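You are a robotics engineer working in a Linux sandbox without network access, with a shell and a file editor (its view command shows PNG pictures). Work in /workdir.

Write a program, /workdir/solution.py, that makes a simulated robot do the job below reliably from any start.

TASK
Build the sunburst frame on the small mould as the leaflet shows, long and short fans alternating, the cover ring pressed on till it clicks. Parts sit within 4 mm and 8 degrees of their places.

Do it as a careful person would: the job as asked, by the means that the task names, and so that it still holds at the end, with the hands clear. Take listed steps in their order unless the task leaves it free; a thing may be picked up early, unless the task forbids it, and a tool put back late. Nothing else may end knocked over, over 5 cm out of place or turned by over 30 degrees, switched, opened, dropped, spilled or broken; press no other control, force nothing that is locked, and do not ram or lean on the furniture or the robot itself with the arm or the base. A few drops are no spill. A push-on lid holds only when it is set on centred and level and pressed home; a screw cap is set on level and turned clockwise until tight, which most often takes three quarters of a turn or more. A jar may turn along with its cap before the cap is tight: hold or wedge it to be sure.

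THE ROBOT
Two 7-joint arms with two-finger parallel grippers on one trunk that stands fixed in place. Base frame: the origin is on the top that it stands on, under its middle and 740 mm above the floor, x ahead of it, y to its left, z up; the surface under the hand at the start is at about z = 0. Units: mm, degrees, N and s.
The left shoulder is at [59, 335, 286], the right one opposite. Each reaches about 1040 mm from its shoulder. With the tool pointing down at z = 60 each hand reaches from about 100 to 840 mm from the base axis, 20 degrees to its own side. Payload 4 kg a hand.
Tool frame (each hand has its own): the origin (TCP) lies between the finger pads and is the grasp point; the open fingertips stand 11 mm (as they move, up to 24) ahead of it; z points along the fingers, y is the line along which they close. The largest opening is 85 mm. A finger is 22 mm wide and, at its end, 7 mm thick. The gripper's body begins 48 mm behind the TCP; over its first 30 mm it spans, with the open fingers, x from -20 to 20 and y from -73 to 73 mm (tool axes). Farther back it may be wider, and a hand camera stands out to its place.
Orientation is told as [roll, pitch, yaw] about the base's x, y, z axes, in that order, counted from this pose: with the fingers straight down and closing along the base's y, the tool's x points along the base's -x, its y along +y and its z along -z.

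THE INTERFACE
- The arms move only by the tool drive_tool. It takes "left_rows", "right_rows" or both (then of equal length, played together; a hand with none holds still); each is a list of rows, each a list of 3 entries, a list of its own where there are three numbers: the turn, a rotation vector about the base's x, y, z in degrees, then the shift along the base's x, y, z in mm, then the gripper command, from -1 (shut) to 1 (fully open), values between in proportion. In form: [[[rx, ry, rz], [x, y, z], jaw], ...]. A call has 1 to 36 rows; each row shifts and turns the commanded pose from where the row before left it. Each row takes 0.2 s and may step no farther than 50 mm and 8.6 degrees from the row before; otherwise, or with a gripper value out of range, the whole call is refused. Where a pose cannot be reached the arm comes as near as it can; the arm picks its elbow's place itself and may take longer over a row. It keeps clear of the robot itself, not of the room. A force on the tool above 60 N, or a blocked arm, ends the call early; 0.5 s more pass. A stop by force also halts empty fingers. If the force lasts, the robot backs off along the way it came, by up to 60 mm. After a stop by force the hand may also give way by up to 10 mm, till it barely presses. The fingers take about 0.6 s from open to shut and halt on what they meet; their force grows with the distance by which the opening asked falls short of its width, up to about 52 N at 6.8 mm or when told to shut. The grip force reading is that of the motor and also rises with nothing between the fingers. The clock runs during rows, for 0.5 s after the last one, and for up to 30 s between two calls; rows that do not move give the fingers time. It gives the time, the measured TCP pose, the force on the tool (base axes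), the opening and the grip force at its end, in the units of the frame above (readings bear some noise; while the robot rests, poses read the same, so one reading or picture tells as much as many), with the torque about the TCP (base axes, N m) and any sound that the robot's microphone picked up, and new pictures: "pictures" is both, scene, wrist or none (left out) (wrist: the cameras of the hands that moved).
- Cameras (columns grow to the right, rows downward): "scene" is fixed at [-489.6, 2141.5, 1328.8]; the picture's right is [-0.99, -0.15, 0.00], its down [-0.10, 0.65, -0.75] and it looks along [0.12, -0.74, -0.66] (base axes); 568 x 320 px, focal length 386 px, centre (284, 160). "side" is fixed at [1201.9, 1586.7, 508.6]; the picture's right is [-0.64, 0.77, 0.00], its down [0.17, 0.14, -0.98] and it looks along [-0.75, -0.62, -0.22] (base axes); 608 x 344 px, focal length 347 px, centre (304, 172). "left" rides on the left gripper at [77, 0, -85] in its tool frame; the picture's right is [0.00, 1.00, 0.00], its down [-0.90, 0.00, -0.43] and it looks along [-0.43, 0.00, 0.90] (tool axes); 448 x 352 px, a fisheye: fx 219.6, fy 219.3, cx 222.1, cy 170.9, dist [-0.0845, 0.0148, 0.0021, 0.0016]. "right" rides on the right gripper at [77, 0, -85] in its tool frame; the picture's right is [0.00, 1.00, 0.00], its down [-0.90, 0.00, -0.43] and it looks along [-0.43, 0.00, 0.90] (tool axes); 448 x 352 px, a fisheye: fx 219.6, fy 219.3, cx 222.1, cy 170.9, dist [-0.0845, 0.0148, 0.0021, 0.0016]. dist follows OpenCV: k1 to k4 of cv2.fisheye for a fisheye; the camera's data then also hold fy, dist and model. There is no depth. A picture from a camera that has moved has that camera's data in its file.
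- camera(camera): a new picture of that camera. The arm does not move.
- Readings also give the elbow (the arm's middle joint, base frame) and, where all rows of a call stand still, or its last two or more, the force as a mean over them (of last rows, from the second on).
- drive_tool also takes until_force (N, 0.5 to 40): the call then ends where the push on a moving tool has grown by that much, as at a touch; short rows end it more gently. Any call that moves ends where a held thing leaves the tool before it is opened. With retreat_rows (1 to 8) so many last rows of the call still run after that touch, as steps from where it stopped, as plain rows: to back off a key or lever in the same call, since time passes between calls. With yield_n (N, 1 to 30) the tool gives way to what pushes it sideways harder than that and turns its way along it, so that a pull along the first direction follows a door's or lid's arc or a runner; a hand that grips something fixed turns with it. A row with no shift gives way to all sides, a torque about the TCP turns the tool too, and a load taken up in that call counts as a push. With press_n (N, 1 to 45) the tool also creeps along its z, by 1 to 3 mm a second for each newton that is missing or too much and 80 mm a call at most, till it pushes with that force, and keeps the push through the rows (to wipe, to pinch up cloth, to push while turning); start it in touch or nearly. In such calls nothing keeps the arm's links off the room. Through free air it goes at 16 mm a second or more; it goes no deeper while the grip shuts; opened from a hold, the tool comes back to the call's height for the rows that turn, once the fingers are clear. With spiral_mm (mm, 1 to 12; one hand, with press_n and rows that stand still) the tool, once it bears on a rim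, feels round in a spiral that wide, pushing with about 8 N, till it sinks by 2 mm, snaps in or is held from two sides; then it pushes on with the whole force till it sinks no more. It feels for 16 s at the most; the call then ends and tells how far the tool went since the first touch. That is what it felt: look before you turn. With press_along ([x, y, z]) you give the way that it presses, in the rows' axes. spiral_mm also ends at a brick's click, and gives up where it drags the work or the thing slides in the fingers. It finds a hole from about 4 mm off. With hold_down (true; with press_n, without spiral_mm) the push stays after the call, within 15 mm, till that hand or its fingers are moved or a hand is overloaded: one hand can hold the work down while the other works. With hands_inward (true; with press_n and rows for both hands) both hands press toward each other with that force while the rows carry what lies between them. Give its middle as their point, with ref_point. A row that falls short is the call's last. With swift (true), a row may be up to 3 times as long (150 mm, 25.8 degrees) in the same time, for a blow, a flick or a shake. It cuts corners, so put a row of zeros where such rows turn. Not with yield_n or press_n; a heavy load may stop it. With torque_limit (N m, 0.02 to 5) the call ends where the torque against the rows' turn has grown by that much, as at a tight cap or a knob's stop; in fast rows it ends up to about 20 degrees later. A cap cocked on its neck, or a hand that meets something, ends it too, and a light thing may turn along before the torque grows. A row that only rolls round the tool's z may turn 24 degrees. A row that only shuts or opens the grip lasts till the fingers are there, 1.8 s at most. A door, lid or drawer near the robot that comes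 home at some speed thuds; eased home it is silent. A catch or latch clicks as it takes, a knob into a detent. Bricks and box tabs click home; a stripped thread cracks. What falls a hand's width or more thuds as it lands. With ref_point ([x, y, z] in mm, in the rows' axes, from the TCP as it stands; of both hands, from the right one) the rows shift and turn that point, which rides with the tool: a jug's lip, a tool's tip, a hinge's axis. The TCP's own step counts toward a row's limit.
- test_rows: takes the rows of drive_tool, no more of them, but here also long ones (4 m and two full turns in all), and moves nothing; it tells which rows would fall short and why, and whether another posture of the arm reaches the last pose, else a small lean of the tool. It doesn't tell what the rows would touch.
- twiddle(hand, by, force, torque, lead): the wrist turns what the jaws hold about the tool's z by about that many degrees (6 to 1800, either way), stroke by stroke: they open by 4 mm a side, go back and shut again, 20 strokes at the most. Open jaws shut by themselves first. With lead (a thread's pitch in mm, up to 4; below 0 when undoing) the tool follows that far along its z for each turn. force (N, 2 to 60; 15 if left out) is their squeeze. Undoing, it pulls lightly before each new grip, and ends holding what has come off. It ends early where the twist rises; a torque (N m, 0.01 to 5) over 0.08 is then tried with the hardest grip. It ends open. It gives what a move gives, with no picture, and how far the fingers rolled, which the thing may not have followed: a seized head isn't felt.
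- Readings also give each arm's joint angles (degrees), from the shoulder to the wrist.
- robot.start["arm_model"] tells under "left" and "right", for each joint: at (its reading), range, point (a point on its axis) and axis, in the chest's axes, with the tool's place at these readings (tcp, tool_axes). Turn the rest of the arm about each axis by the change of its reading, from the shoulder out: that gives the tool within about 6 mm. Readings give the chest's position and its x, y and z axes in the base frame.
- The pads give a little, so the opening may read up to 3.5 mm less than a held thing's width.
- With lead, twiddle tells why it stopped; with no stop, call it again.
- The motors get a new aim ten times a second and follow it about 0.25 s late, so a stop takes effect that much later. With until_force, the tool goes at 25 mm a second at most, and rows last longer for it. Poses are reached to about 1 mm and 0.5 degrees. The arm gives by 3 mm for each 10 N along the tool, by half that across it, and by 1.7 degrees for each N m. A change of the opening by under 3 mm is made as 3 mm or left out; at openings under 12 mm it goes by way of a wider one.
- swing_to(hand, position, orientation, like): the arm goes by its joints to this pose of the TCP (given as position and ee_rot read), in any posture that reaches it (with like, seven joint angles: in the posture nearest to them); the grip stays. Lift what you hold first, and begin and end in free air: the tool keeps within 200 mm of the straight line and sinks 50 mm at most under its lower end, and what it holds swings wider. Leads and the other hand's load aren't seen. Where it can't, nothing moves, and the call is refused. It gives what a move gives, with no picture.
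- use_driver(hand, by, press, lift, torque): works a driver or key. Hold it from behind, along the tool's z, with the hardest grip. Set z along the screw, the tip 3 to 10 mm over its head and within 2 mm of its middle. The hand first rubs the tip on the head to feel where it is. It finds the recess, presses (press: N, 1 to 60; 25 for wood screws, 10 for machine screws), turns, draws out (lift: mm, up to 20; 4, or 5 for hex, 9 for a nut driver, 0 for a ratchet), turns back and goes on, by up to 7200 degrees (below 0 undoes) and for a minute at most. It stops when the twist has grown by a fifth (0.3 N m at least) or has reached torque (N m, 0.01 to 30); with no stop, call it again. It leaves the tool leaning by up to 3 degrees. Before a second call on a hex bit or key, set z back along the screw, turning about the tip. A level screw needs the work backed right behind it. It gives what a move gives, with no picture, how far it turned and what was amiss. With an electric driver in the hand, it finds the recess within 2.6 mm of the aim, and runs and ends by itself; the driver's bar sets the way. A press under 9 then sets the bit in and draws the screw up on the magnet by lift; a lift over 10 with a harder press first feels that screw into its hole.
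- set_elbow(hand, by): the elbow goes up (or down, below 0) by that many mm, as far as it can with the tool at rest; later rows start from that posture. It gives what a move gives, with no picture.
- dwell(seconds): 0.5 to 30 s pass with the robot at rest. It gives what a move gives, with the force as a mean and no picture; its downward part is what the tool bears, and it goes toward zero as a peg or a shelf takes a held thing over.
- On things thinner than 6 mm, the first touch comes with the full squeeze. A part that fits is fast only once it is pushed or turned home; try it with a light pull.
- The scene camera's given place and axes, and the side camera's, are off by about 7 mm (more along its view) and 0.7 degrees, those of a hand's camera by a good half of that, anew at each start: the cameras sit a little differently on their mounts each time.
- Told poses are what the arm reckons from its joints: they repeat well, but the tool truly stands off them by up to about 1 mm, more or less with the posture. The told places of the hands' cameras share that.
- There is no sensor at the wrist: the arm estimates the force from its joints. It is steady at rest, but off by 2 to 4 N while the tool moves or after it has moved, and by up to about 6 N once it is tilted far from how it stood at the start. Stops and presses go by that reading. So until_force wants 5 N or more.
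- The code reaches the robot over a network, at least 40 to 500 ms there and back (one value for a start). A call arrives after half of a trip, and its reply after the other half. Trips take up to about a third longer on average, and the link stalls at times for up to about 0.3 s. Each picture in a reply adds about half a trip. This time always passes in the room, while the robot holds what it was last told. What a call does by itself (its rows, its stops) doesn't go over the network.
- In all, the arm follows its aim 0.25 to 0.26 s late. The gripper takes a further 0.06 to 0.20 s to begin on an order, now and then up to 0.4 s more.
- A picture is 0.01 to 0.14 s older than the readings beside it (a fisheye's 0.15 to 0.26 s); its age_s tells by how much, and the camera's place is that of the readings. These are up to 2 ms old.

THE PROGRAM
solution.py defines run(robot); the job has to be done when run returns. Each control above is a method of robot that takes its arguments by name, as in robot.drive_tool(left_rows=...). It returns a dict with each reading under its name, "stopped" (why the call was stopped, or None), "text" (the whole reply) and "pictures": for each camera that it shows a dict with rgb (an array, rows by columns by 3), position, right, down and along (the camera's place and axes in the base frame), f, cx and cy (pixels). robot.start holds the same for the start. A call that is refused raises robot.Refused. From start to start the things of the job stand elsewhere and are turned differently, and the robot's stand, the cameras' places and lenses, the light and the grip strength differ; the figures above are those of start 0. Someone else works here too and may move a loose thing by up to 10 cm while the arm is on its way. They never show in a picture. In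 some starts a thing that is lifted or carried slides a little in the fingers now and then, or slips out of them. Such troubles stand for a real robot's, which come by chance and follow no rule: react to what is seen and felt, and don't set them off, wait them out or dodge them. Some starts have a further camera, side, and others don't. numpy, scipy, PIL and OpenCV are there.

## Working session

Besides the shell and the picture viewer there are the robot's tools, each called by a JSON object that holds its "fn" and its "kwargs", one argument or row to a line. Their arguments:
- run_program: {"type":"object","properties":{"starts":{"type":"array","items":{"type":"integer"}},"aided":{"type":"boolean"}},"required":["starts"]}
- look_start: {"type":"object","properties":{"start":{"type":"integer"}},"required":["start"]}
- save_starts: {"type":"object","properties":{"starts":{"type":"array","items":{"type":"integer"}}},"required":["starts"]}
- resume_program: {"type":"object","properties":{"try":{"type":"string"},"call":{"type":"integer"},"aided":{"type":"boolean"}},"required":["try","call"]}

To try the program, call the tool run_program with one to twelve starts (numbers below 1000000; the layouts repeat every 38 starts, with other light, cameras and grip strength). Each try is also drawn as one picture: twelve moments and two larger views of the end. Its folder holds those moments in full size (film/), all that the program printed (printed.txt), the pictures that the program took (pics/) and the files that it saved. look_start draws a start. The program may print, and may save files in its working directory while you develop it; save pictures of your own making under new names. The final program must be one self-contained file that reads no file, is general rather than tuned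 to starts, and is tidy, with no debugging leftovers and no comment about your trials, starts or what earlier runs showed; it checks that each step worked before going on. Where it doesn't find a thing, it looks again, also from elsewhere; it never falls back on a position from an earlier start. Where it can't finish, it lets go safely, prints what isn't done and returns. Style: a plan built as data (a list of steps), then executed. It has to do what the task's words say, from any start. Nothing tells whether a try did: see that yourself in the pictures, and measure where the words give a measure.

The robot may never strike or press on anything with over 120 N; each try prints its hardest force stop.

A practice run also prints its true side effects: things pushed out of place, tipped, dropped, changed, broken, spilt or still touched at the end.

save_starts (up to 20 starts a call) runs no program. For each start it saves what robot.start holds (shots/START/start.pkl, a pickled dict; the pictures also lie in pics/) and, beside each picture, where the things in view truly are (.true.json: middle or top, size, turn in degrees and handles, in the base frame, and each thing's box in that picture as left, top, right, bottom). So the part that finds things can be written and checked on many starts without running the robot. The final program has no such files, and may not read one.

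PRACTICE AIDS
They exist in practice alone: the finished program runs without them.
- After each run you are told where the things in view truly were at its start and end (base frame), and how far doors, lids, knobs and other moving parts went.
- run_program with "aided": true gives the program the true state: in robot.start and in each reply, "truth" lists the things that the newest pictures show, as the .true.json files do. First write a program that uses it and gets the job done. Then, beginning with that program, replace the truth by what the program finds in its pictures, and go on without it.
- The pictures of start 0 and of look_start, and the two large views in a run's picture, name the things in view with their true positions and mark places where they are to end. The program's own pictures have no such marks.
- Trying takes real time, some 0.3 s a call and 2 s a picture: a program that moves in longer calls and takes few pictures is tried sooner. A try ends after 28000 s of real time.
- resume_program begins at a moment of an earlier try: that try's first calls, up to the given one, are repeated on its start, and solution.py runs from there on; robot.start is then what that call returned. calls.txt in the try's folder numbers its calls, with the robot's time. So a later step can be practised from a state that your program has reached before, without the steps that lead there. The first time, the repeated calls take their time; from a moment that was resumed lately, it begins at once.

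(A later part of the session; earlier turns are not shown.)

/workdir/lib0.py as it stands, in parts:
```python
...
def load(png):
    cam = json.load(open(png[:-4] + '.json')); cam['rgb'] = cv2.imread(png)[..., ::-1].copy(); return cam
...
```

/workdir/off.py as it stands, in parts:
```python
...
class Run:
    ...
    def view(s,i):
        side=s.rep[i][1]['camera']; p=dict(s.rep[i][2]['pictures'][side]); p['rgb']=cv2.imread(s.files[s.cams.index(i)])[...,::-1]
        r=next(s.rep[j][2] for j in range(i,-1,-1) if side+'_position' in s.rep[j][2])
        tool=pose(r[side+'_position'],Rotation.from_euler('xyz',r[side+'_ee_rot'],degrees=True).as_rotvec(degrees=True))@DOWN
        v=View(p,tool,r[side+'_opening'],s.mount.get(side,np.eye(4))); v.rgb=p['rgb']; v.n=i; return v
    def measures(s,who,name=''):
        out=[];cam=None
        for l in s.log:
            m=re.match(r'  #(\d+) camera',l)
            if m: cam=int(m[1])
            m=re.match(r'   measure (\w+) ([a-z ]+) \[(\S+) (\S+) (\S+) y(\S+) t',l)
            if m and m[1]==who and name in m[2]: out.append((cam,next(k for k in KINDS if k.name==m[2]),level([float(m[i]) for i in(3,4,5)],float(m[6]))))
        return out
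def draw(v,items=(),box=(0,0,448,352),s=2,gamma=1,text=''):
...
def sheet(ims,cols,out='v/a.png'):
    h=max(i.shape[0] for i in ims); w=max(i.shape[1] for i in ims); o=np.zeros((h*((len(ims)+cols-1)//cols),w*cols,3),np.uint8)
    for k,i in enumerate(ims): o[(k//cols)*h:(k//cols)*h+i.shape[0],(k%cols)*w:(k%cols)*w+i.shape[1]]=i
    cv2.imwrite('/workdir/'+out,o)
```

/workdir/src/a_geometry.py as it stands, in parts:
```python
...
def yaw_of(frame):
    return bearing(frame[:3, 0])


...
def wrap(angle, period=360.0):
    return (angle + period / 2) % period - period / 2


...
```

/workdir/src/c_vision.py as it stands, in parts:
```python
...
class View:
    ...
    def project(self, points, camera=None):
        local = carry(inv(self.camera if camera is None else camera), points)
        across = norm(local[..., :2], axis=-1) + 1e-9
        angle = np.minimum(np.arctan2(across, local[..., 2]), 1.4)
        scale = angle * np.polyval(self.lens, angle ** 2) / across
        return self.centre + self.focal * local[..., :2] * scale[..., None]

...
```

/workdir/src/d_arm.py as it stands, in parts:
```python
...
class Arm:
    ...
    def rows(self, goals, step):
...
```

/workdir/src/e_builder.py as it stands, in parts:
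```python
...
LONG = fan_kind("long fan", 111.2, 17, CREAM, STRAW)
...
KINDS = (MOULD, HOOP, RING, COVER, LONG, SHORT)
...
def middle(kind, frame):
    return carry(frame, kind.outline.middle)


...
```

```bash
cd /workdir && f(){ sed -n "$2p" runs/012_start$1/log.txt | grep -v "camera {" | sed 's/stopped in row/row/; s/(.* hand): the force on.*/TOUCH/' | cut -c1-150; echo; }; f 45 102,130; cat > t8.py <<'E'
from off import *
out=pickle.load(open('held.pkl','rb')); R={}; ims=[]; rows=[]
for st,cam,name,slot,held,d in out:
    if st not in R: R[st]=Run(12,st)
    r=R[st]; k=next(k for k in KINDS if k.name==name)
    if st in(2,5,6) and k.is_fan: continue
    if k.is_fan and abs(d).max()<3.5:
        i=next(i for i,l in enumerate(r.log) if l.startswith(f'  #{cam} camera'))
        m=next((re.search(r'measure sits .* d \[(.*?)\]',l) for l in r.log[i:i+16] if 'measure sits' in l),None)
        if m: rows.append((st,k is LONG,d[0],d[2],held[1,3],*np.array(m[1].split(),float)))
    if (st,name) in((45,'slotted ring'),(42,'slotted ring'),(42,'hoop')) or (st,cam)==(3,146):
        v=r.view(cam); ims.append(draw(v,[(k.in_hand or k.outline,v.tool@held)],box=(60,20,388,300),s=2,gamma=.7,text=f'{st} {name}'))
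sheet(ims,2); A=np.array(rows,float)
for lg in(1,0):
    B=A[A[:,1]==lg]; print(len(B),'inhand dx',B[:,2].mean().round(2),B[:,2].std().round(2),'sits dx',B[:,5].mean().round(2),B[:,5].std().round(2),'corr',np.corrcoef(B[:,2],B[:,5])[0,1].round(2),'without',(B[:,5]+B[:,2]).mean().round(2),(B[:,5]+B[:,2]).std().round(2),'held y',B[:,4].std().round(2),'sits dy',B[:,6].std().round(2),np.corrcoef(B[:,4],B[:,6])[0,1].round(2))
E
python3 t8.py
```

```text
   detect slotted ring 0.96[527.4 -343.1 10.0 y-0.2 t0.0]
   measure far slotted ring [527.4 -343.1 10.0 y-0.2 t0.0] d [-3.5 -6.7  3.4] [ 0.   0.  -0.2] sup 0.96
  #69 t151 r n6 [545.0, -387.7, 75.4] [0.0, 0.0, -157.5] Fz 1.0 op 48.4  
   measure find slotted ring [527.6 -343.1 9.4 y-0.2 t0.0] d [ 0.2  0.  -0.7] [0. 0. 0.] sup 0.94 0.97
take slotted ring [527.6 -343.1 9.4 y-0.2 t0.0] [18.6 -44.8 30.5 y22.5 t0.0]
  #71 t152 r n2 [545.4, -387.8, 73.1] [0.0, 0.0, -157.5] Fz 0.7 op 48.4  
  #72 t155 r n9 until_force=8 [545.7, -387.9, 39.6] [0.0, 0.0, -158.0] Fz 1.7 op 48.4  
  #73 t157 r n2 [545.7, -388.0, 39.9] [0.0, 0.0, -158.0] Fz 2.0 op 28.5  
  #74 t158 r n4 [545.9, -388.0, 51.9] [0.1, 0.1, -158.0] Fz -1.7 op 28.5  
put slotted ring 0 [0.0 -48.5 30.5 y22.2 t0.0]
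  #75 t163 r n16 [573.0, -65.4, 117.7] [0.1, 0.1, -158.0] Fz -0.4 op 28.5  
   measure in_hand slotted ring [555.9 -23.1 85.9 y0.7 t4.9] d [ 1.  -2.6 -1.2] [-4.1  2.8  1. ] sup 0.62
  #77 t164 r n2 [570.1, -65.6, 114.4] [-2.7, 4.0, -159.4] Fz -0.4 op 28.5  
  #78 t167 r n13 until_force=6 [570.7, -66.3, 98.3] [-2.7, 3.9, -159.4] Fz 1.2 op 28.5 row 9 TOUCH
  #79 t169 r n3 [570.1, -64.8, 116.6] [-2.7, 4.1, -158.9] Fz -2.6 op 28.5  
   measure in_hand slotted ring [554.4 -18.4 83.3 y-0.8 t3.4] d [-0.6  1.7 -3.9] [ 2.8 -1.8 -0.7] sup 0.89
  #81 t171 r n2 [571.8, -64.7, 119.5] [-0.8, 1.3, -158.1] Fz -0.4 op 28.5  
  #82 t174 r n13 until_force=6 [572.7, -65.2, 94.6] [-0.7, 1.3, -158.1] Fz 1.1 op 28.5 row 13 TOUCH
  #83 t176 r n2 [572.3, -64.2, 94.2] [-0.7, 1.3, -158.1] Fz 1.0 op 40.6  
  #84 t177 r n4 [572.4, -64.2, 114.4] [-0.7, 1.3, -158.1] Fz -0.8 op 40.6  
check slotted ring 0
  #85 t179 r n2 [572.4, -64.3, 139.6] [-0.7, 1.4, -158.1] Fz 0.1 op 40.6  
  #86 t181 r n6 [508.2, -39.2, 182.1] [-0.3, 0.1, -158.1] Fz -1.4 op 60.5  
   measure track mould [555.8 -21.1 57.0 y0.0 t0.0] d [ 0.4 -0.4  0. ] [0. 0. 0.] sup 0.72
   measure sits slotted ring [554.1 -19.6 57.8 y-0.6 t0.0] d [-1.7  1.5  0.8] [ 0.   0.  -0.4] sup 0.96

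61 inhand dx 0.58 0.74 sits dx -0.59 0.59 corr -0.3 without -0.0 0.8 held y 0.34 sits dy 0.43 0.1
24 inhand dx 0.34 0.85 sits dx -0.31 1.01 corr -0.8 without 0.03 0.6 held y 0.42 sits dy 0.65 0.14
```

View /workdir/v/a.png

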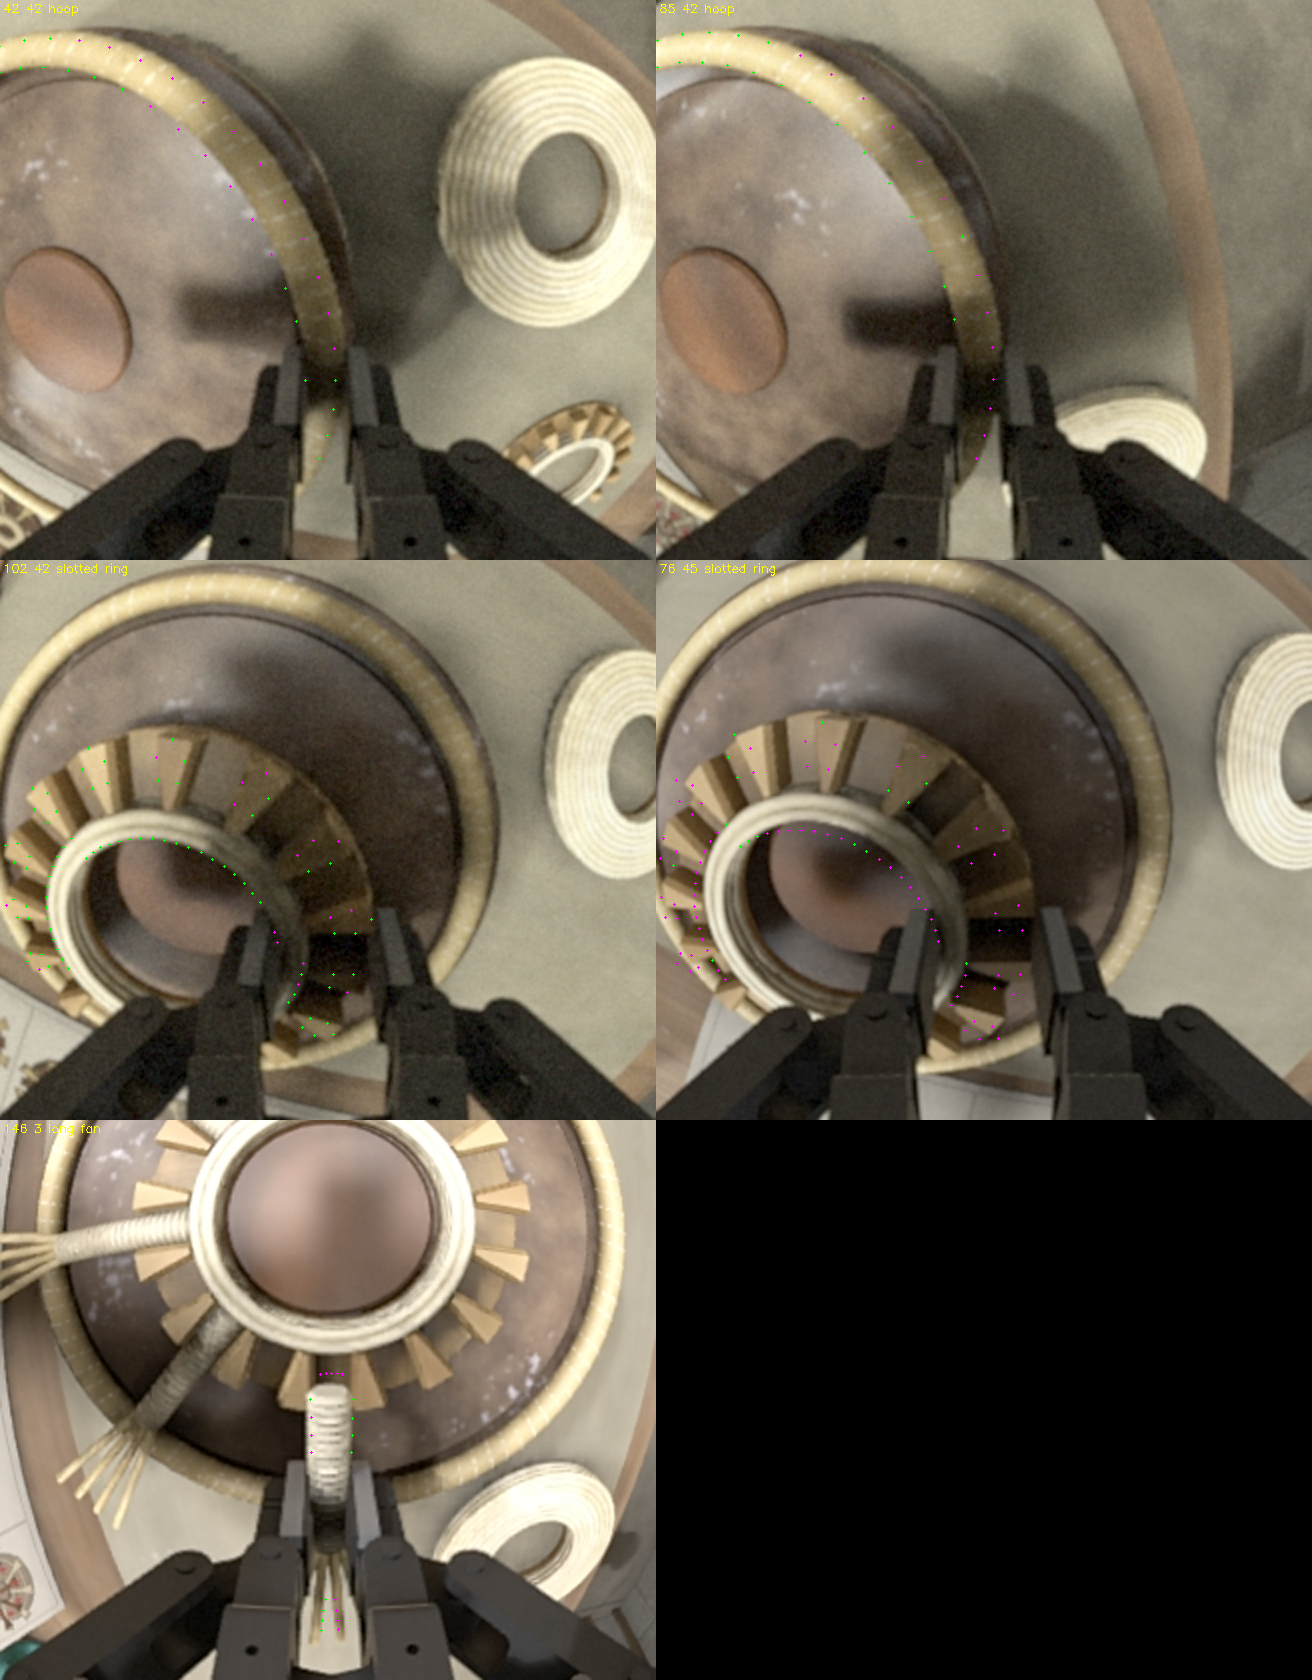

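```bash
cd /workdir && python3 - <<'E'
from off import *
for st in (26,42,38,66,45,13):
    r=Run(12,st); o=[]; last=None
    for i,l in enumerate(r.log):
        m=re.match(r'   measure track slotted ring \[(\S+) (\S+) \S+ y(\S+) t.* sup (\S+)',l)
        if l.startswith(('put','take')): what=l[:18].split('[')[0]
        if m and float(m[4])>.6:
            y=wrap(float(m[3]),22.5)
            if last is None or abs(y-last)>.8: o.append(f'{i}:{what}->{y:.1f}'); last=y
    print(st,o)
for st in (45,38,3,31):
    r=Run(12,st); i=max(i for i,l in enumerate(r.log) if l.startswith('inspect'))
    for j in range(i,len(r.log)):
        if 'not seated' in r.log[j]: print(st,r.log[j-1][16:])
E
f(){ sed -n "$2p" runs/012_start$1/log.txt | grep -v "camera {" | sed 's/stopped in row/row/; s/(.* hand): the force on.*/TOUCH/' | cut -c1-170; echo; }; f 10 630,672;  f 31 322,333
```

```text
26 ['116:put slotted ring 0->-0.1', '319:put long fan 12 ->-0.9', '500:put short fan 5 ->0.0', '658:put short fan 11 ->-0.9', '840:put short fan 15 ->1.3', '868:put short fan 15 ->5.2']
42 ['166:put slotted ring 0->-0.4', '251:put long fan 4 ->0.6', '836:put short fan 3 ->1.6', '965:put short fan 3 ->3.6', '1018:put short fan 3 ->4.4']
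38 ['125:put slotted ring 0->-0.2', '265:put long fan 8 ->-1.5', '315:put long fan 10 ->-3.1', '746:put short fan 15 ->-3.9']
66 ['95:put slotted ring 0->-0.2', '492:put short fan 1 ->0.7', '602:put short fan 5 ->-0.3', '630:put short fan 7 ->-1.5']
45 ['130:put slotted ring 0->-0.6', '268:put long fan 6 ->-1.4', '489:put long fan 12 ->-2.4', '829:put short fan 3 ->-1.5']
13 ['95:put slotted ring 0->-0.4', '650:put short fan 5 ->-1.4', '767:put short fan 9 ->-0.5', '878:put short fan 13 ->1.2']
45 short fan [569.4 -62.3 68.1 y-68.9 t0.0] d [-1.5  0.2  0.1] [0.  0.  0.6] sup 0.00 0.35 0.45 0.44
38 short fan [413.6 -82.1 68.2 y-160.2 t0.0] d [-1.4 -1.3  0.2] [0.  0.  0.6] sup 0.18 0.30 0.50 0.00
38 short fan [436.4 -106.8 68.8 y-115.4 t0.0] d [-3.1 -0.8  0.8] [0.  0.  0.4] sup 0.00 0.00 0.36 0.23
38 short fan [415.7 -49.0 68.8 y154.6 t0.0] d [-0.4 -0.5  0.8] [0.  0.  0.4] sup 0.17 0.33 0.39 0.00
38 short fan [473.4 -29.1 69.0 y63.3 t0.0] d [-1.4  0.8  1. ] [ 0.  0. -1.] sup 0.26 0.41 0.00 0.16
3 long fan [600.2 -12.9 69.4 y-47.9 t0.0] d [16.   0.8  1.4] [ 0.   0.  -2.2] sup 0.59 0.00 0.38 0.35
3 short fan [573.4 74.3 66.2 y64.7 t0.0] d [ 3.4 -0.4 -1.8] [ 0.   0.  -2.1] sup 0.73 0.73 0.00 0.73
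31 short fan [522.0 -62.0 68.3 y-65.4 t0.0] d [-0.9 -0.7  0.3] [0.  0.  0.1] sup 0.00 0.25 0.24 0.21
31 long fan [456.7 -22.8 66.9 y179.9 t0.0] d [ 2.3 -2.1 -1.1] [ 0.   0.  -2.1] sup 0.73 0.63 0.73 0.00
   measure track slotted ring [504.2 -20.9 57.0 y88.8 t0.0] d [-0.5 -0.1  0. ] [ 0.   0.  -0.3] sup 0.97
   measure sits short fan [547.3 -5.3 67.8 y22.4 t0.0] d [ 0.5 -0.1 -0.2] [0.  0.  1.2] sup 0.83
find short fan 15
  #387 t678 l n16 [349.6, 414.5, 121.1] [0.1, -0.1, 80.1] Fz -0.2 op 26.6  
   detect short fan 0.84[334.2 320.5 7.6 y81.6 t0.0]
   measure far short fan [334.2 320.3 6.1 y81.6 t0.0] d [ 0.5  0.7 -0.3] [0.  0.  1.5] sup 0.82
  #389 t681 l n6 [340.5, 364.9, 59.2] [0.1, -0.1, 81.6] Fz -1.4 op 26.6  
   measure find short fan [334.2 320.5 6.6 y81.5 t0.0] d [ 0.2 -0.1  0.5] [ 0.   0.  -0.1] sup 0.80 0.83
take short fan [334.2 320.5 6.6 y81.5 t0.0] [45.0 0.0 18.2 y180.0 t0.0]
  #391 t682 l n2 [340.9, 365.2, 57.8] [0.1, -0.1, 81.6] Fz -1.4 op 26.6  
  #392 t684 l n9 until_force=8 [341.2, 365.1, 43.2] [0.0, -0.1, 81.6] Fz 0.2 op 26.6 row 6 TOUCH
  ** setback the fingers did not get around the short fan
  !! take Setback('the fingers did not get around the short fan')
  #393 t685 l n2 [341.1, 365.1, 43.1] [0.1, -0.1, 81.6] Fz -0.2 op 20.7  
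  #394 t687 l n4 [341.2, 364.7, 63.4] [0.0, -0.1, 81.5] Fz -1.5 op 20.7  
comb short fan 15 [341.2785884  365.22584729  45.24490032]
  #395 t691 l n18 [366.3, 415.0, 199.7] [0.0, 0.1, 179.7] Fz -0.5 op 85.1  
  #397 t693 l n6 [366.6, 315.2, 199.6] [0.0, 0.2, 179.7] Fz -0.7 op 85.1  
  #399 t695 l n6 [291.3, 365.5, 199.7] [0.0, 0.1, 179.7] Fz 0.1 op 85.1  
   measure sits short fan [522.5 20.6 68.0 y66.3 t0.0] d [ 0. -0.  0.] [ 0.  0. -0.] sup 0.00 0.00 0.00
  !! not seated short fan 15
note_strays short fan [341.2785884  365.22584729  45.24490032]
   detect short fan 0.78[333.1 320.5 5.2 y81.0 t11.1]
find short fan 15
  #401 t702 l n9 [361.6, 486.3, 310.6] [0.3, 0.0, -179.9] Fz -0.2 op 85.1  
  #402 t709 r n27 [311.3, 363.6, 122.0] [-11.0, -6.9, 82.4] Fz -0.3 op 21.1  
   detect short fan 0.79[331.2 314.6 18.1 y81.3 t0.0]
   measure far short fan [331.8 315.9 16.0 y81.2 t0.0] d [-4.9 -1.5 11.4] [11.  -0.9  0.2] sup 0.84
  #404 t711 r n6 [336.7, 349.1, 70.6] [-0.2, -8.2, 81.0] Fz -1.3 op 21.1  
   measure find short fan [334.4 318.5 5.9 y81.2 t2.8] d [ 2.9 -2.1 -8. ] [-0.8 -2.7 -0. ] sup 0.67 0.85
take short fan [334.4 318.5 5.9 y81.2 t2.8] [33.8 0.0 19.5 y180.0 t8.0]
  #406 t713 r n2 [338.7, 350.6, 59.5] [-0.8, -10.6, 81.6] Fz 0.6 op 21.1  
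  #407 t715 r n9 until_force=8 [338.3, 352.5, 31.2] [-0.8, -10.9, 81.2] Fz 3.0 op 21.1  
  ** setback the fingers did not get around the short fan
  !! take Setback('the fingers did not get around the short fan')
  #408 t716 r n2 [338.4, 352.4, 30.8] [-0.8, -10.9, 81.2] Fz 2.7 op 21.1  

find short fan 1
  #204 t364 l n30 [325.4, 310.1, 126.9] [0.0, -8.2, -101.2] Fz 0.0 op 26.9  
   detect short fan 0.91[342.7 390.8 9.9 y-101.9 t0.0] 0.90[425.7 298.9 18.7 y90.1 t0.0] 0.53[468.9 300.6 21.0 y97.5 t0.0] 0.58[454.5 222.3 8.8 y-179.4 t0.0] 0.58[453.1 2
   measure far short fan [342.6 390.3 8.4 y-101.9 t0.0] d [-3.7  0.7  1.8] [ 0.  0. -1.] sup 0.93
  #206 t367 l n6 [336.1, 358.0, 62.3] [-0.1, -8.1, -101.6] Fz 0.1 op 26.9  
   measure find short fan [342.8 390.6 8.8 y-101.9 t0.0] d [-0.4  0.1  0.4] [ 0.  0. -0.] sup 0.92 0.96
take short fan [342.8 390.6 8.8 y-101.9 t0.0] [33.8 0.0 19.5 y180.0 t8.0]
  #208 t368 l n2 [336.1, 357.8, 61.5] [0.0, -8.1, -101.7] Fz 0.1 op 26.9  
  #209 t370 l n9 until_force=8 [335.9, 357.3, 33.7] [0.0, -8.1, -102.1] Fz 1.3 op 26.9 row 9 TOUCH
  ** setback the fingers did not get around the short fan
```

```bash
cd /workdir && cat > t9.py <<'E'
from off import *
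ims=[]
for st in (10,13,31,45,26,42):
    r=Run(12,st); M=[(n,k,f) for n,k,f in r.measures('find','short') if f[2,3]<13]
    print(st,[(n,f[:3,3].round(1).tolist(),round(yaw_of(f))) for n,k,f in M])
    if M:
        n,k,f=M[0]; v=r.view(r.cams[r.cams.index(n)-1])
        xs,ys=middle(k,f)[0]+80-np.arange(320)*.5,middle(k,f)[1]+80-np.arange(320)*.5
        g=np.stack(np.broadcast_arrays(xs[:,None],ys[None,:],10.),-1); im=cv2.remap(v.rgb[...,::-1].copy(),v.project(g).astype(np.float32),None,cv2.INTER_CUBIC)
        ims+=[cv2.resize((255*(im/255.)**.7).astype(np.uint8),(352,352)),draw(r.view(n),[(k.outline,f)],box=(124,90,324,266),s=2,gamma=.7,text=str(st))]
sheet(ims,4)
E
python3 t9.py
```

```text
10 [(390, [334.2, 320.5, 6.6], 82), (405, [334.4, 318.5, 5.9], 81), (421, [335.0, 319.6, 4.0], 82), (438, [334.7, 319.4, 3.0], 82), (453, [334.8, 319.5, 4.8], 81), (469, [335.4, 321.3, 3.2], 81), (485, [335.1, 320.0, 4.0], 81)]
13 [(474, [377.0, 391.0, 8.1], -72), (521, [382.3, 392.6, 5.4], -79), (537, [383.2, 392.9, 3.2], -79), (553, [382.9, 392.6, 4.2], -80), (569, [384.6, 392.7, 1.8], -80), (585, [383.6, 392.8, 3.5], -80), (601, [382.5, 392.8, 6.2], -79), (617, [383.0, 392.8, 5.4], -80)]
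31 [(207, [342.8, 390.6, 8.8], -102), (222, [341.7, 388.7, 2.5], -102)]
45 [(614, [428.6, 347.1, 1.9], -148)]
26 [(426, [380.0, 378.4, 8.1], -75), (440, [379.9, 378.2, 8.4], -75), (454, [380.1, 378.1, 7.4], -75), (470, [380.2, 378.1, 7.1], -76), (485, [380.1, 377.7, 7.1], -76)]
42 []
```

View /workdir/v/a.png

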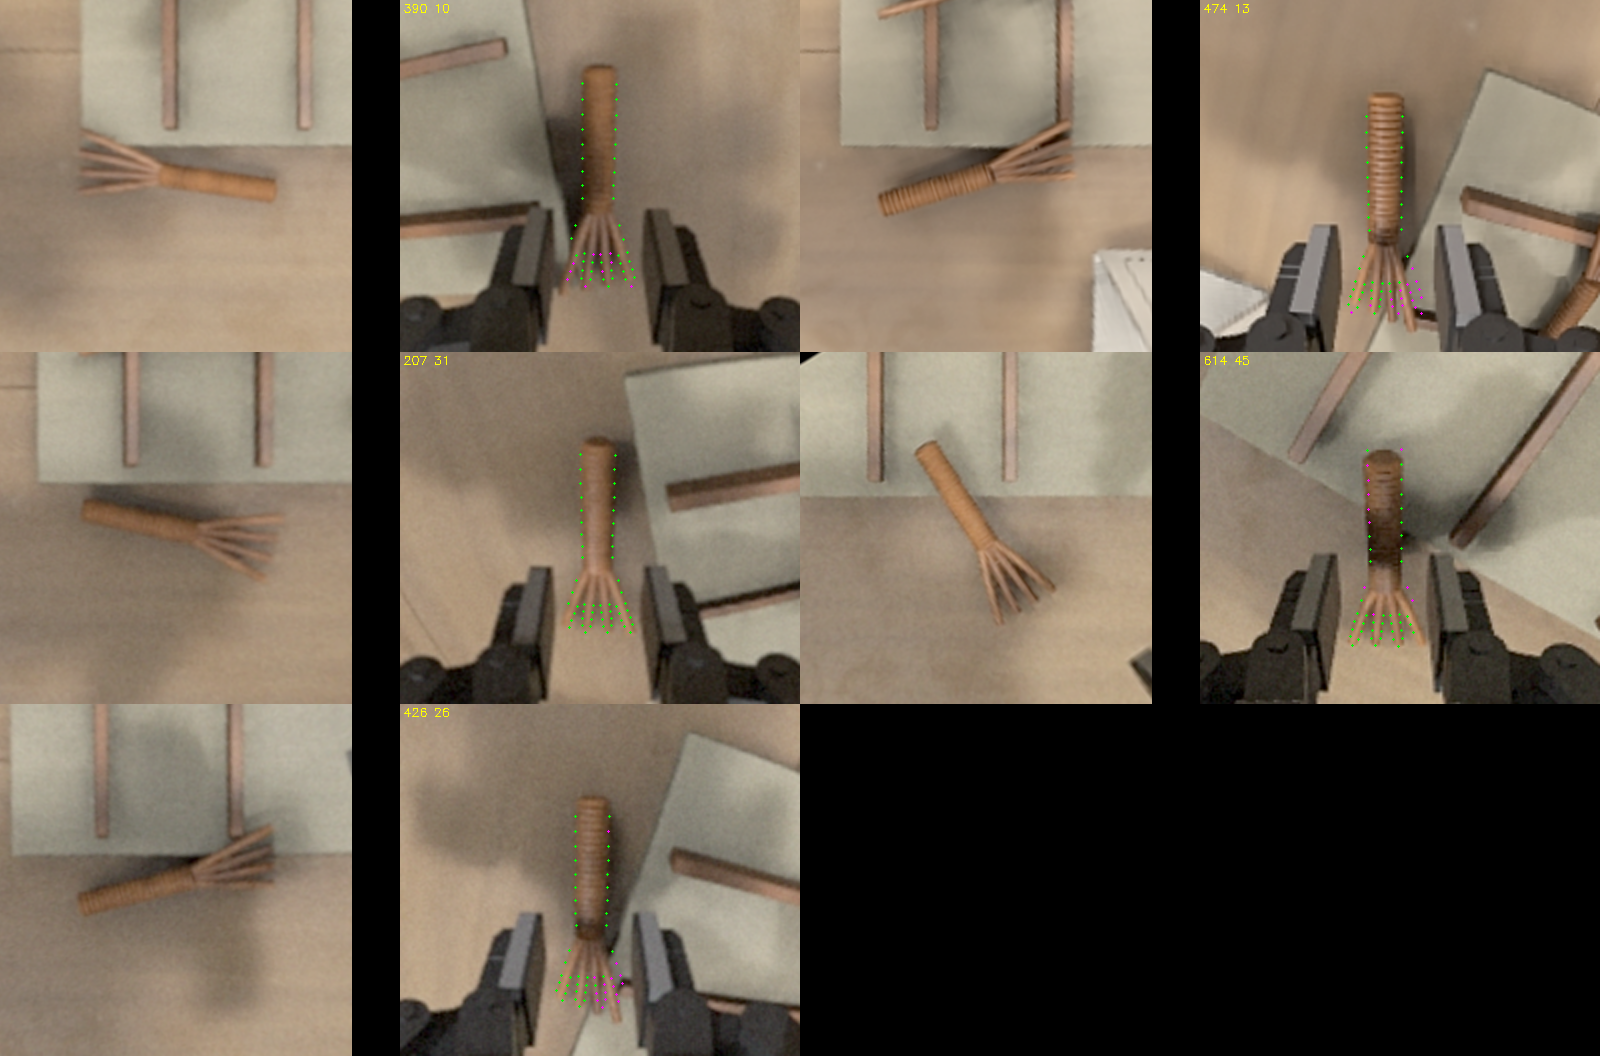

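```bash
cd /workdir && wc -l src/* && cat src/a_geometry.py src/b_outlines.py src/c_vision.py
```

```text
   82 src/a_geometry.py
   81 src/b_outlines.py
  205 src/c_vision.py
  138 src/d_arm.py
  498 src/e_builder.py
 1004 total
"""Builds the sunburst frame on the small mould, in the order of the leaflet.

Parts are found by fitting their known outlines to the pictures of the hand cameras. Each one is
looked at twice before it is taken, measured again in the fingers, set down by touch and checked
in its place. Lengths are in mm and angles in degrees; a pose is a 4 x 4 matrix in the base frame.
"""
from collections import Counter
from contextlib import suppress
from dataclasses import dataclass
from functools import lru_cache

import cv2
import numpy as np
from scipy.ndimage import map_coordinates, maximum_filter
from scipy.optimize import least_squares
from scipy.spatial.transform import Rotation

# ---------------------------------------------------------------- poses

X, Y, Z = np.eye(3)
DOWN = np.diag([-1.0, 1.0, -1.0, 1.0])
inv = np.linalg.inv
norm = np.linalg.norm


def pose(at=(0, 0, 0), turn=(0, 0, 0)):
    """The pose with this origin and this rotation vector."""
    result = np.eye(4)
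    result[:3, :3] = Rotation.from_rotvec(np.radians(turn)).as_matrix()
    result[:3, 3] = at
    return result


def level(at, yaw=0.0):
    return pose(at, yaw * Z)


def carry(frame, points):
    return np.asarray(points, float) @ frame[:3, :3].T + frame[:3, 3]


def shifted(frame, by):
    return pose(by) @ frame


def at_height(frame, z):
    return shifted(frame, (z - frame[2, 3]) * Z)


def turn_of(frame):
    return Rotation.from_matrix(frame[:3, :3]).as_rotvec(degrees=True)


def bearing(vector):
    return np.degrees(np.arctan2(vector[1], vector[0]))


def yaw_of(frame):
    return bearing(frame[:3, 0])


def tilt_of(frame):
    return np.degrees(np.arccos(min(1.0, abs(frame[2, 2]))))


def heading(yaw):
    return np.array([np.cos(np.radians(yaw)), np.sin(np.radians(yaw)), 0.0])


def wrap(angle, period=360.0):
    return (angle + period / 2) % period - period / 2


def apart(a, b):
    """The level distance between two poses."""
    return norm(a[:2, 3] - b[:2, 3])


def unit(vectors):
    return vectors / (norm(vectors, axis=-1, keepdims=True) + 1e-9)


# ---------------------------------------------------------------- outlines of the parts

# A tint is two ways of weighing red, green and blue. A part is higher than what lies around it in
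# at least one of them: in brightness where it is lit, and in hue where it lies in a shadow.
CREAM = ((-0.5, 2.0, -0.5), (-2.5, 2.5, 0.0))
STRAW = ((0.0, 1.25, -0.25), (0.75, 1.5, -2.0))
RED = ((1.75, -0.75, -0.75), (2.2, -0.9, -1.3))
BROWN = ((1.75, -0.6, -1.15), (1.5, -1.5, 0.0))
WOOD = ((1.0, 0.25, -0.25), (2.0, -0.5, -0.5))
UNCLEAR = np.nan


class Outline:
    """A part's edges in its own frame, in short pieces that run from `point` by `tangent` either way.
    An edge lies `radius` beside its point, as a rod's does. Where the `wall` beneath an edge faces
    the camera, the edge shows that much lower. The part looks the same when turned by its `period`.
    At its `core` points it is either `red` or pale."""

    def __init__(self, edges, middle=(0, 0, 0), period=0.0, core=(), red=False):
        self.point, self.tangent, self.outward, self.tint, self.radius, self.wall, self.group = (
            np.array(column, float) for column in zip(*edges))
        self.middle, self.period = np.array(middle, float), period
        self.core, self.red = np.reshape(core, (-1, 3)), red

    def attitudes(self, tilts):
        """The ways in which the part may be turned, if it tilts by one of these angles."""
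        for yaw in np.arange(0, self.period or 1, 3.0):
            yield level((0, 0, 0), yaw)
            for tilt in tilts:
                for axis in (yaw + 90, yaw - 90) if self.period == 360 else range(0, 360, 30):
                    yield pose(turn=tilt * heading(axis)) @ level((0, 0, 0), yaw)


def circle(r, z, facing, tint, radius=0.0, wall=0.0, group=0, count=64):
    return [(r * heading(a) + z * Z, 2 * heading(a + 90), facing * heading(a), tint, radius, wall, group)
            for a in np.arange(count) * 360 / count]


def rod(start, end, parts, sides, tint, radius, group):
    along = unit(end - start)
    return [(start + part * (end - start), 2.4 * along, side * np.cross(Z, along), tint, radius, 0.0, group)
            for part in parts for side in sides]


def mould_outline(rim=120.7, rim_z=-6.0, boss=33.9, boss_z=3.8):
    return Outline(circle(rim, rim_z, 1, BROWN, 2.0, UNCLEAR, count=96)
                   + circle(boss, boss_z, 1, BROWN, 0.7, UNCLEAR, 1))


def hoop_outline(r=110.0, z=6.0, tube=4.6):
    return Outline(circle(r, z, 1, STRAW, tube) + circle(r, z, -1, STRAW, tube, group=1))


def ring_outline(outer=41.7, inner=37.8, collar_z=16.2, slot=15.3, teeth=63.3, teeth_z=17.5):
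    edges = circle(outer, collar_z, 1, CREAM, 1.8, UNCLEAR) + circle(inner, collar_z, -1, CREAM, 1.8, UNCLEAR)
    for angle in np.arange(16) * 22.5:
        out, across, tooth = heading(angle), heading(angle + 90), heading(angle + 11.25)
        edges += [(r * out + side * slot / 2 * across + teeth_z * Z, 2 * out, -side * across, WOOD, 0.0, 0.0, 1)
                  for r in (52, 58) for side in (-1, 1)]
        edges.append((teeth * tooth + teeth_z * Z, 2 * np.cross(Z, tooth), tooth, WOOD, 0.0, 0.0, 1))
    return Outline(edges, period=22.5)


def cover_outline(outer=63.5, inner=33.0, z=17.2, wall=8.5):
    return Outline(circle(outer, z, 1, CREAM, 2.0, wall) + circle(inner, z, -1, CREAM, 2.0, UNCLEAR, 1))


def fan_outline(length, spread, stem_tint, tint, held=False, stem=5.7, ray=1.9, root=4.5):
    edges = rod(0 * X, 54 * X, np.linspace(0.1, 0.9, 9), (-1, 1), stem_tint, stem, 0)
    for y in (-3, -1.5, 0, 1.5, 3):
        rim = np.sqrt(stem ** 2 - y ** 2)
        edges.append(((0, y, rim), 1.2 * Y, -X, stem_tint, 0.0, 2 * rim if held else UNCLEAR, 0))
    for place in (-1, -1 / 3, 1 / 3, 1):
        start, end = 54 * X + place * root * Y, length * X + place * spread * Y
        edges += rod(start, end, (0.55, 0.67, 0.79, 0.91), (-1, 1), tint, ray, 1)
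        if abs(place) == 1:
            edges += rod(start, end, (0.2, 0.37), (place,), tint, ray, 1)
        edges += [(end, 0.8 * Y, X, tint, 0.8, 0.0, 1)] * 2
    return Outline(edges, (length / 2, 0, 0), 360.0, [(x, 0, stem / 2) for x in range(10, 50, 4)], tint is RED)


# ---------------------------------------------------------------- seeing

EDGE_STEP = 0.07        # the least relative step in colour that counts as an edge
DARK = 8.0              # steps count for less where the picture is about this dark
FIELD = 1.02            # the usable half angle of a hand camera, in radians


def fingertip(opening):
    """How far the fingertips stand ahead of the TCP."""
    return np.interp(opening, [0, 25, 45, 65, 85], [23.3, 23.0, 20.9, 17.0, 10.1])


class View:
    """A hand camera's picture, with the hand's state and the camera's mounting error."""

    def __init__(self, picture, tool, opening, mount):
        axes = np.stack([picture[key] for key in ("right", "down", "along")], axis=1)
        self.told = pose(picture["position"])
        self.told[:3, :3] = Rotation.from_matrix(axes).as_matrix()
        self.camera = self.told @ mount
        self.tool, self.opening = tool, opening
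        self.focal = np.array([picture["f"], picture.get("fy", picture["f"])])
        self.centre = np.array([picture["cx"], picture["cy"]])
        self.lens = np.r_[1.0, picture["dist"]][::-1]
        self.colours = cv2.GaussianBlur(np.asarray(picture["rgb"], np.float32) + 2, (0, 0), 0.7)

    def project(self, points, camera=None):
        local = carry(inv(self.camera if camera is None else camera), points)
        across = norm(local[..., :2], axis=-1) + 1e-9
        angle = np.minimum(np.arctan2(across, local[..., 2]), 1.4)
        scale = angle * np.polyval(self.lens, angle ** 2) / across
        return self.centre + self.focal * local[..., :2] * scale[..., None]

    def shows(self, points):
        """Which points lie inside the picture and are not behind the gripper."""
        pixels = self.project(points)
        size = np.array(self.colours.shape[1::-1])
        seen = ((pixels > 4) & (pixels < size - 5)).all(-1)
        seen &= unit(points - self.camera[:3, 3]) @ self.camera[:3, 2] > np.cos(FIELD)
        local = carry(inv(self.tool), points)
        eye = (inv(self.tool) @ self.camera)[:3, 3]
        for x in (14, 0, -12):
            part = (eye[0] - x) / np.maximum(eye[0] - local[..., 0], 1e-6)
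            out = abs(eye[1] + part * (local[..., 1] - eye[1])) - self.opening / 2
            back = fingertip(self.opening) - eye[2] - part * (local[..., 2] - eye[2])
            pad = (back > -2) & (out > -1) & (out < 10)
            links = (back > 26) & (out > -1 - self.opening / 6) & (out < 12 + 2 * (back - 26))
            seen &= ~((part < 1) & (pad | links | (back > 76)))
        return seen

    def silhouette(self, outline, frame):
        """Where the outline's edges lie on the part as seen from here, and which ones show."""
        sight = unit(outline.point - carry(inv(frame), self.camera[:3, 3]))
        side = unit(np.cross(outline.tangent, sight))
        side *= np.sign((side * outline.outward).sum(1))[:, None]
        wall = np.where((sight * outline.outward).sum(1) < -0.03, outline.wall, 0.0)
        points = outline.point + side * outline.radius[:, None] - np.outer(np.nan_to_num(wall), Z)
        return points, side, ~np.isnan(wall) & self.shows(carry(frame, points))

    def edges(self, outline, frame, reach):
        """Looks up to `reach` pixels across each edge of the outline for that edge."""
        points, side, seen = self.silhouette(outline, frame)
        index, points, side = np.flatnonzero(seen), points[seen], side[seen]
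        pixels = self.project(carry(frame, points))
        along = self.project(carry(frame, points + outline.tangent[seen])) - pixels
        normal = unit(along)[:, ::-1] * [-1, 1]
        scale = ((self.project(carry(frame, points + side)) - pixels) * normal).sum(1)
        normal *= np.sign(scale)[:, None]
        offsets = np.arange(-reach - 2, reach + 2.1, 0.5)
        grid = (pixels[:, None, None] + offsets[:, None, None] * normal[:, None, None]
                + np.linspace(-1, 1, 5)[:, None] * along[:, None, None])
        values = np.stack([map_coordinates(self.colours[..., i], [grid[..., 1], grid[..., 0]], order=1,
                                           mode="nearest").mean(2) for i in range(3)], 1)
        usual = values.mean(2, keepdims=True)
        profile = outline.tint[seen] @ (values / usual) / (1 + DARK / usual.mean(1, keepdims=True))
        step = sum(np.roll(profile, i, 2) - np.roll(profile, -i, 2) for i in (1, 2, 3))[..., 3:-3] / 3
        before, here, after, offsets = step[..., :-2], step[..., 1:-1], step[..., 2:], offsets[4:-4]
        peaks = np.where((here >= before) & (here > after) & (here > EDGE_STEP), here, 0.0)
        exact = offsets + np.clip(0.25 * (before - after) / np.minimum(before - 2 * here + after, -1e-6), -0.25, 0.25)
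        weights = np.sqrt(np.minimum(peaks, 0.3)) * np.exp(-(offsets / reach) ** 2)
        best = (np.arange(len(index)),
                *np.divmod(np.argmax(weights.reshape(-1, 2 * len(offsets)), 1), len(offsets)))
        miss, found = exact[best], peaks[best] > 0
        close = found & (abs(miss) < np.maximum(1.2, abs(scale)))
        return Edges(self, points[found], (pixels + miss[:, None] * normal)[found], normal[found], index, index[close])


@dataclass
class Edges:
    """Points of a part, matched with the edges found for them in one view."""
    view: View
    points: np.ndarray
    pixels: np.ndarray
    normal: np.ndarray
    expected: np.ndarray    # the pieces of the outline that should show
    borne_out: np.ndarray   # those that do, at their places

    def errors(self, frame, camera=None):
        return ((self.view.project(carry(frame, self.points), camera) - self.pixels) * self.normal).sum(1)


def support(outline, frame, view):
    """How well the view bears out the outline's edges and its colour, from 0 to 1."""
    edges = view.edges(outline, frame, 2.0)
    if len(edges.expected) < 0.2 * len(outline.point):
        return 0.0
    expected, hits = outline.group[edges.expected], outline.group[edges.borne_out]
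    shares = [((hits == group).sum() + 1) / ((expected == group).sum() + 2) for group in set(expected)]
    result = np.prod(shares) ** (1 / len(shares))
    core = carry(frame, outline.core)
    columns, rows = np.rint(view.project(core[view.shows(core)])).astype(int).T
    if len(rows):
        redness = np.median(view.colours[rows, columns, 0] / view.colours[rows, columns, 1])
        result *= np.clip((redness - 1.13 if outline.red else 1.5 - redness) / 0.2, 0, 1)
    return result


def nudged(frame, change, pivot=(0, 0, 0)):
    """The pose, shifted and turned about a point of its own by six small numbers."""
    return frame @ pose(np.add(change[:3], pivot), change[3:]) @ pose(np.negative(pivot))


def fit(outline, frame, views, slack, reaches):
    """Fits a part's pose to the views; `slack` is how far it may shift and turn on each own axis."""
    slack = np.asarray(slack, float)
    change = np.zeros(6)
    for reach in reaches:
        matches = [view.edges(outline, nudged(frame, change * slack, outline.middle), reach) for view in views]

        def errors(trial):
            moved = nudged(frame, trial * slack, outline.middle)
            return np.concatenate([match.errors(moved) for match in matches])

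        for _ in range(3):
            error = errors(change)
            slope = np.stack([errors(change + 1e-3 * axis) - error for axis in np.eye(6)], 1) / 1e-3
            weighted = slope.T / (1 + (3 * error / reach) ** 2)
            change -= np.linalg.solve(weighted @ slope + np.eye(6), weighted @ error + change)
    return nudged(frame, change * slack, outline.middle)


def slopes(view, tint, points):
    """How clearly, and toward which side, the tint rises at each point of a level grid."""
    flat = cv2.remap(view.colours, view.project(points).astype(np.float32), None, cv2.INTER_LINEAR)
    flat = cv2.GaussianBlur(flat, (0, 0), 0.8)
    rises = np.stack(np.gradient(flat, axis=(0, 1)), -2) / (cv2.blur(flat, (7, 7)) + 2)[:, :, None]
    tinted = [rises @ weights for weights in np.reshape(tint, (2, 3))]
    return sum(rise / (0.04 + norm(rise, axis=-1, keepdims=True)) for rise in tinted) * view.shows(points)[..., None]


def spot(outline, views, around, half, heights, tilts, most):
    """The poses within `half` of a place at which the views together look most like the outline."""
    cell = np.clip((views[0].camera[2, 3] - np.mean(heights)) / 170, 1.2, 2.0)
    offsets = outline.point + outline.outward * outline.radius[:, None] - outline.middle
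    tints = [tuple(tint.flat) for tint in outline.tint]
    rim, size = int(norm(offsets, axis=1).max() / cell) + 2, 2 * int(half / cell)
    xs, ys = (around[i] + cell * (np.arange(size + 2 * rim) - rim - size / 2) for i in (0, 1))

    @lru_cache(maxsize=None)
    def layer(tint, z):
        """For 16 directions, how clearly each cell at this height shows an edge that faces that way."""
        grid = np.stack(np.broadcast_arrays(xs[:, None], ys[None, :], z), -1)
        slope = np.mean([slopes(view, tint, grid) for view in views], 0)
        return [(-50 * slope @ heading(22.5 * k)[:2]).astype(np.int16) for k in range(16)]

    frames = [at_height(attitude, z) for attitude in outline.attitudes(tilts) for z in heights]
    best, which = np.zeros((size, size), np.int16), np.zeros((size, size), int)
    for number, frame in enumerate(frames):
        points = carry(frame, offsets)
        if points[:, 2].min() < 0 or points[:, 2].max() > 120:
            continue
        cells = (np.rint(points[:, :2] / cell).astype(int) + rim).tolist()
        ways = (np.rint(bearing(frame[:3, :3] @ outline.outward.T) / 22.5).astype(int) % 16).tolist()
        score = np.zeros_like(best)
        for tint, z, way, (i, j) in zip(tints, (points[:, 2] // 5 * 5 + 2.5).tolist(), ways, cells):
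            score += layer(tint, z)[way][i:i + size, j:j + size]
        which[score > best] = number
        best = np.maximum(best, score)
    peaks = np.argwhere((best == maximum_filter(best, int(24 / cell))) & (best > 14 * len(offsets)))
    return [shifted(frames[which[i, j]], (xs[i + rim], ys[j + rim], 0)) @ pose(-outline.middle)
            for i, j in sorted(peaks, key=lambda peak: -best[tuple(peak)])[:most]]


def calibrate(outline, frame, views):
    """Finds a camera's mounting error, and the place of a level thing of known height, together."""
    slack = np.array([4, 4, 4, 0.5, 0.5, 0.5])
    change = np.zeros(8)

    def unpack(trial):
        return pose(trial[:3], trial[3:6]), shifted(frame, (trial[6], trial[7], 0))

    for reach in (10, 6, 3, 2, 1.5):
        matches = [view.edges(outline, unpack(change)[1], reach) for view in views]

        def errors(trial):
            mount, moved = unpack(trial)
            return np.concatenate([match.errors(moved, match.view.told @ mount) for match in matches]
                                  + [trial[:6] / slack])

        change = least_squares(errors, change, loss="cauchy", f_scale=reach / 3, max_nfev=15).x
        for view in views:
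            view.camera = view.told @ unpack(change)[0]
    return unpack(change)
```

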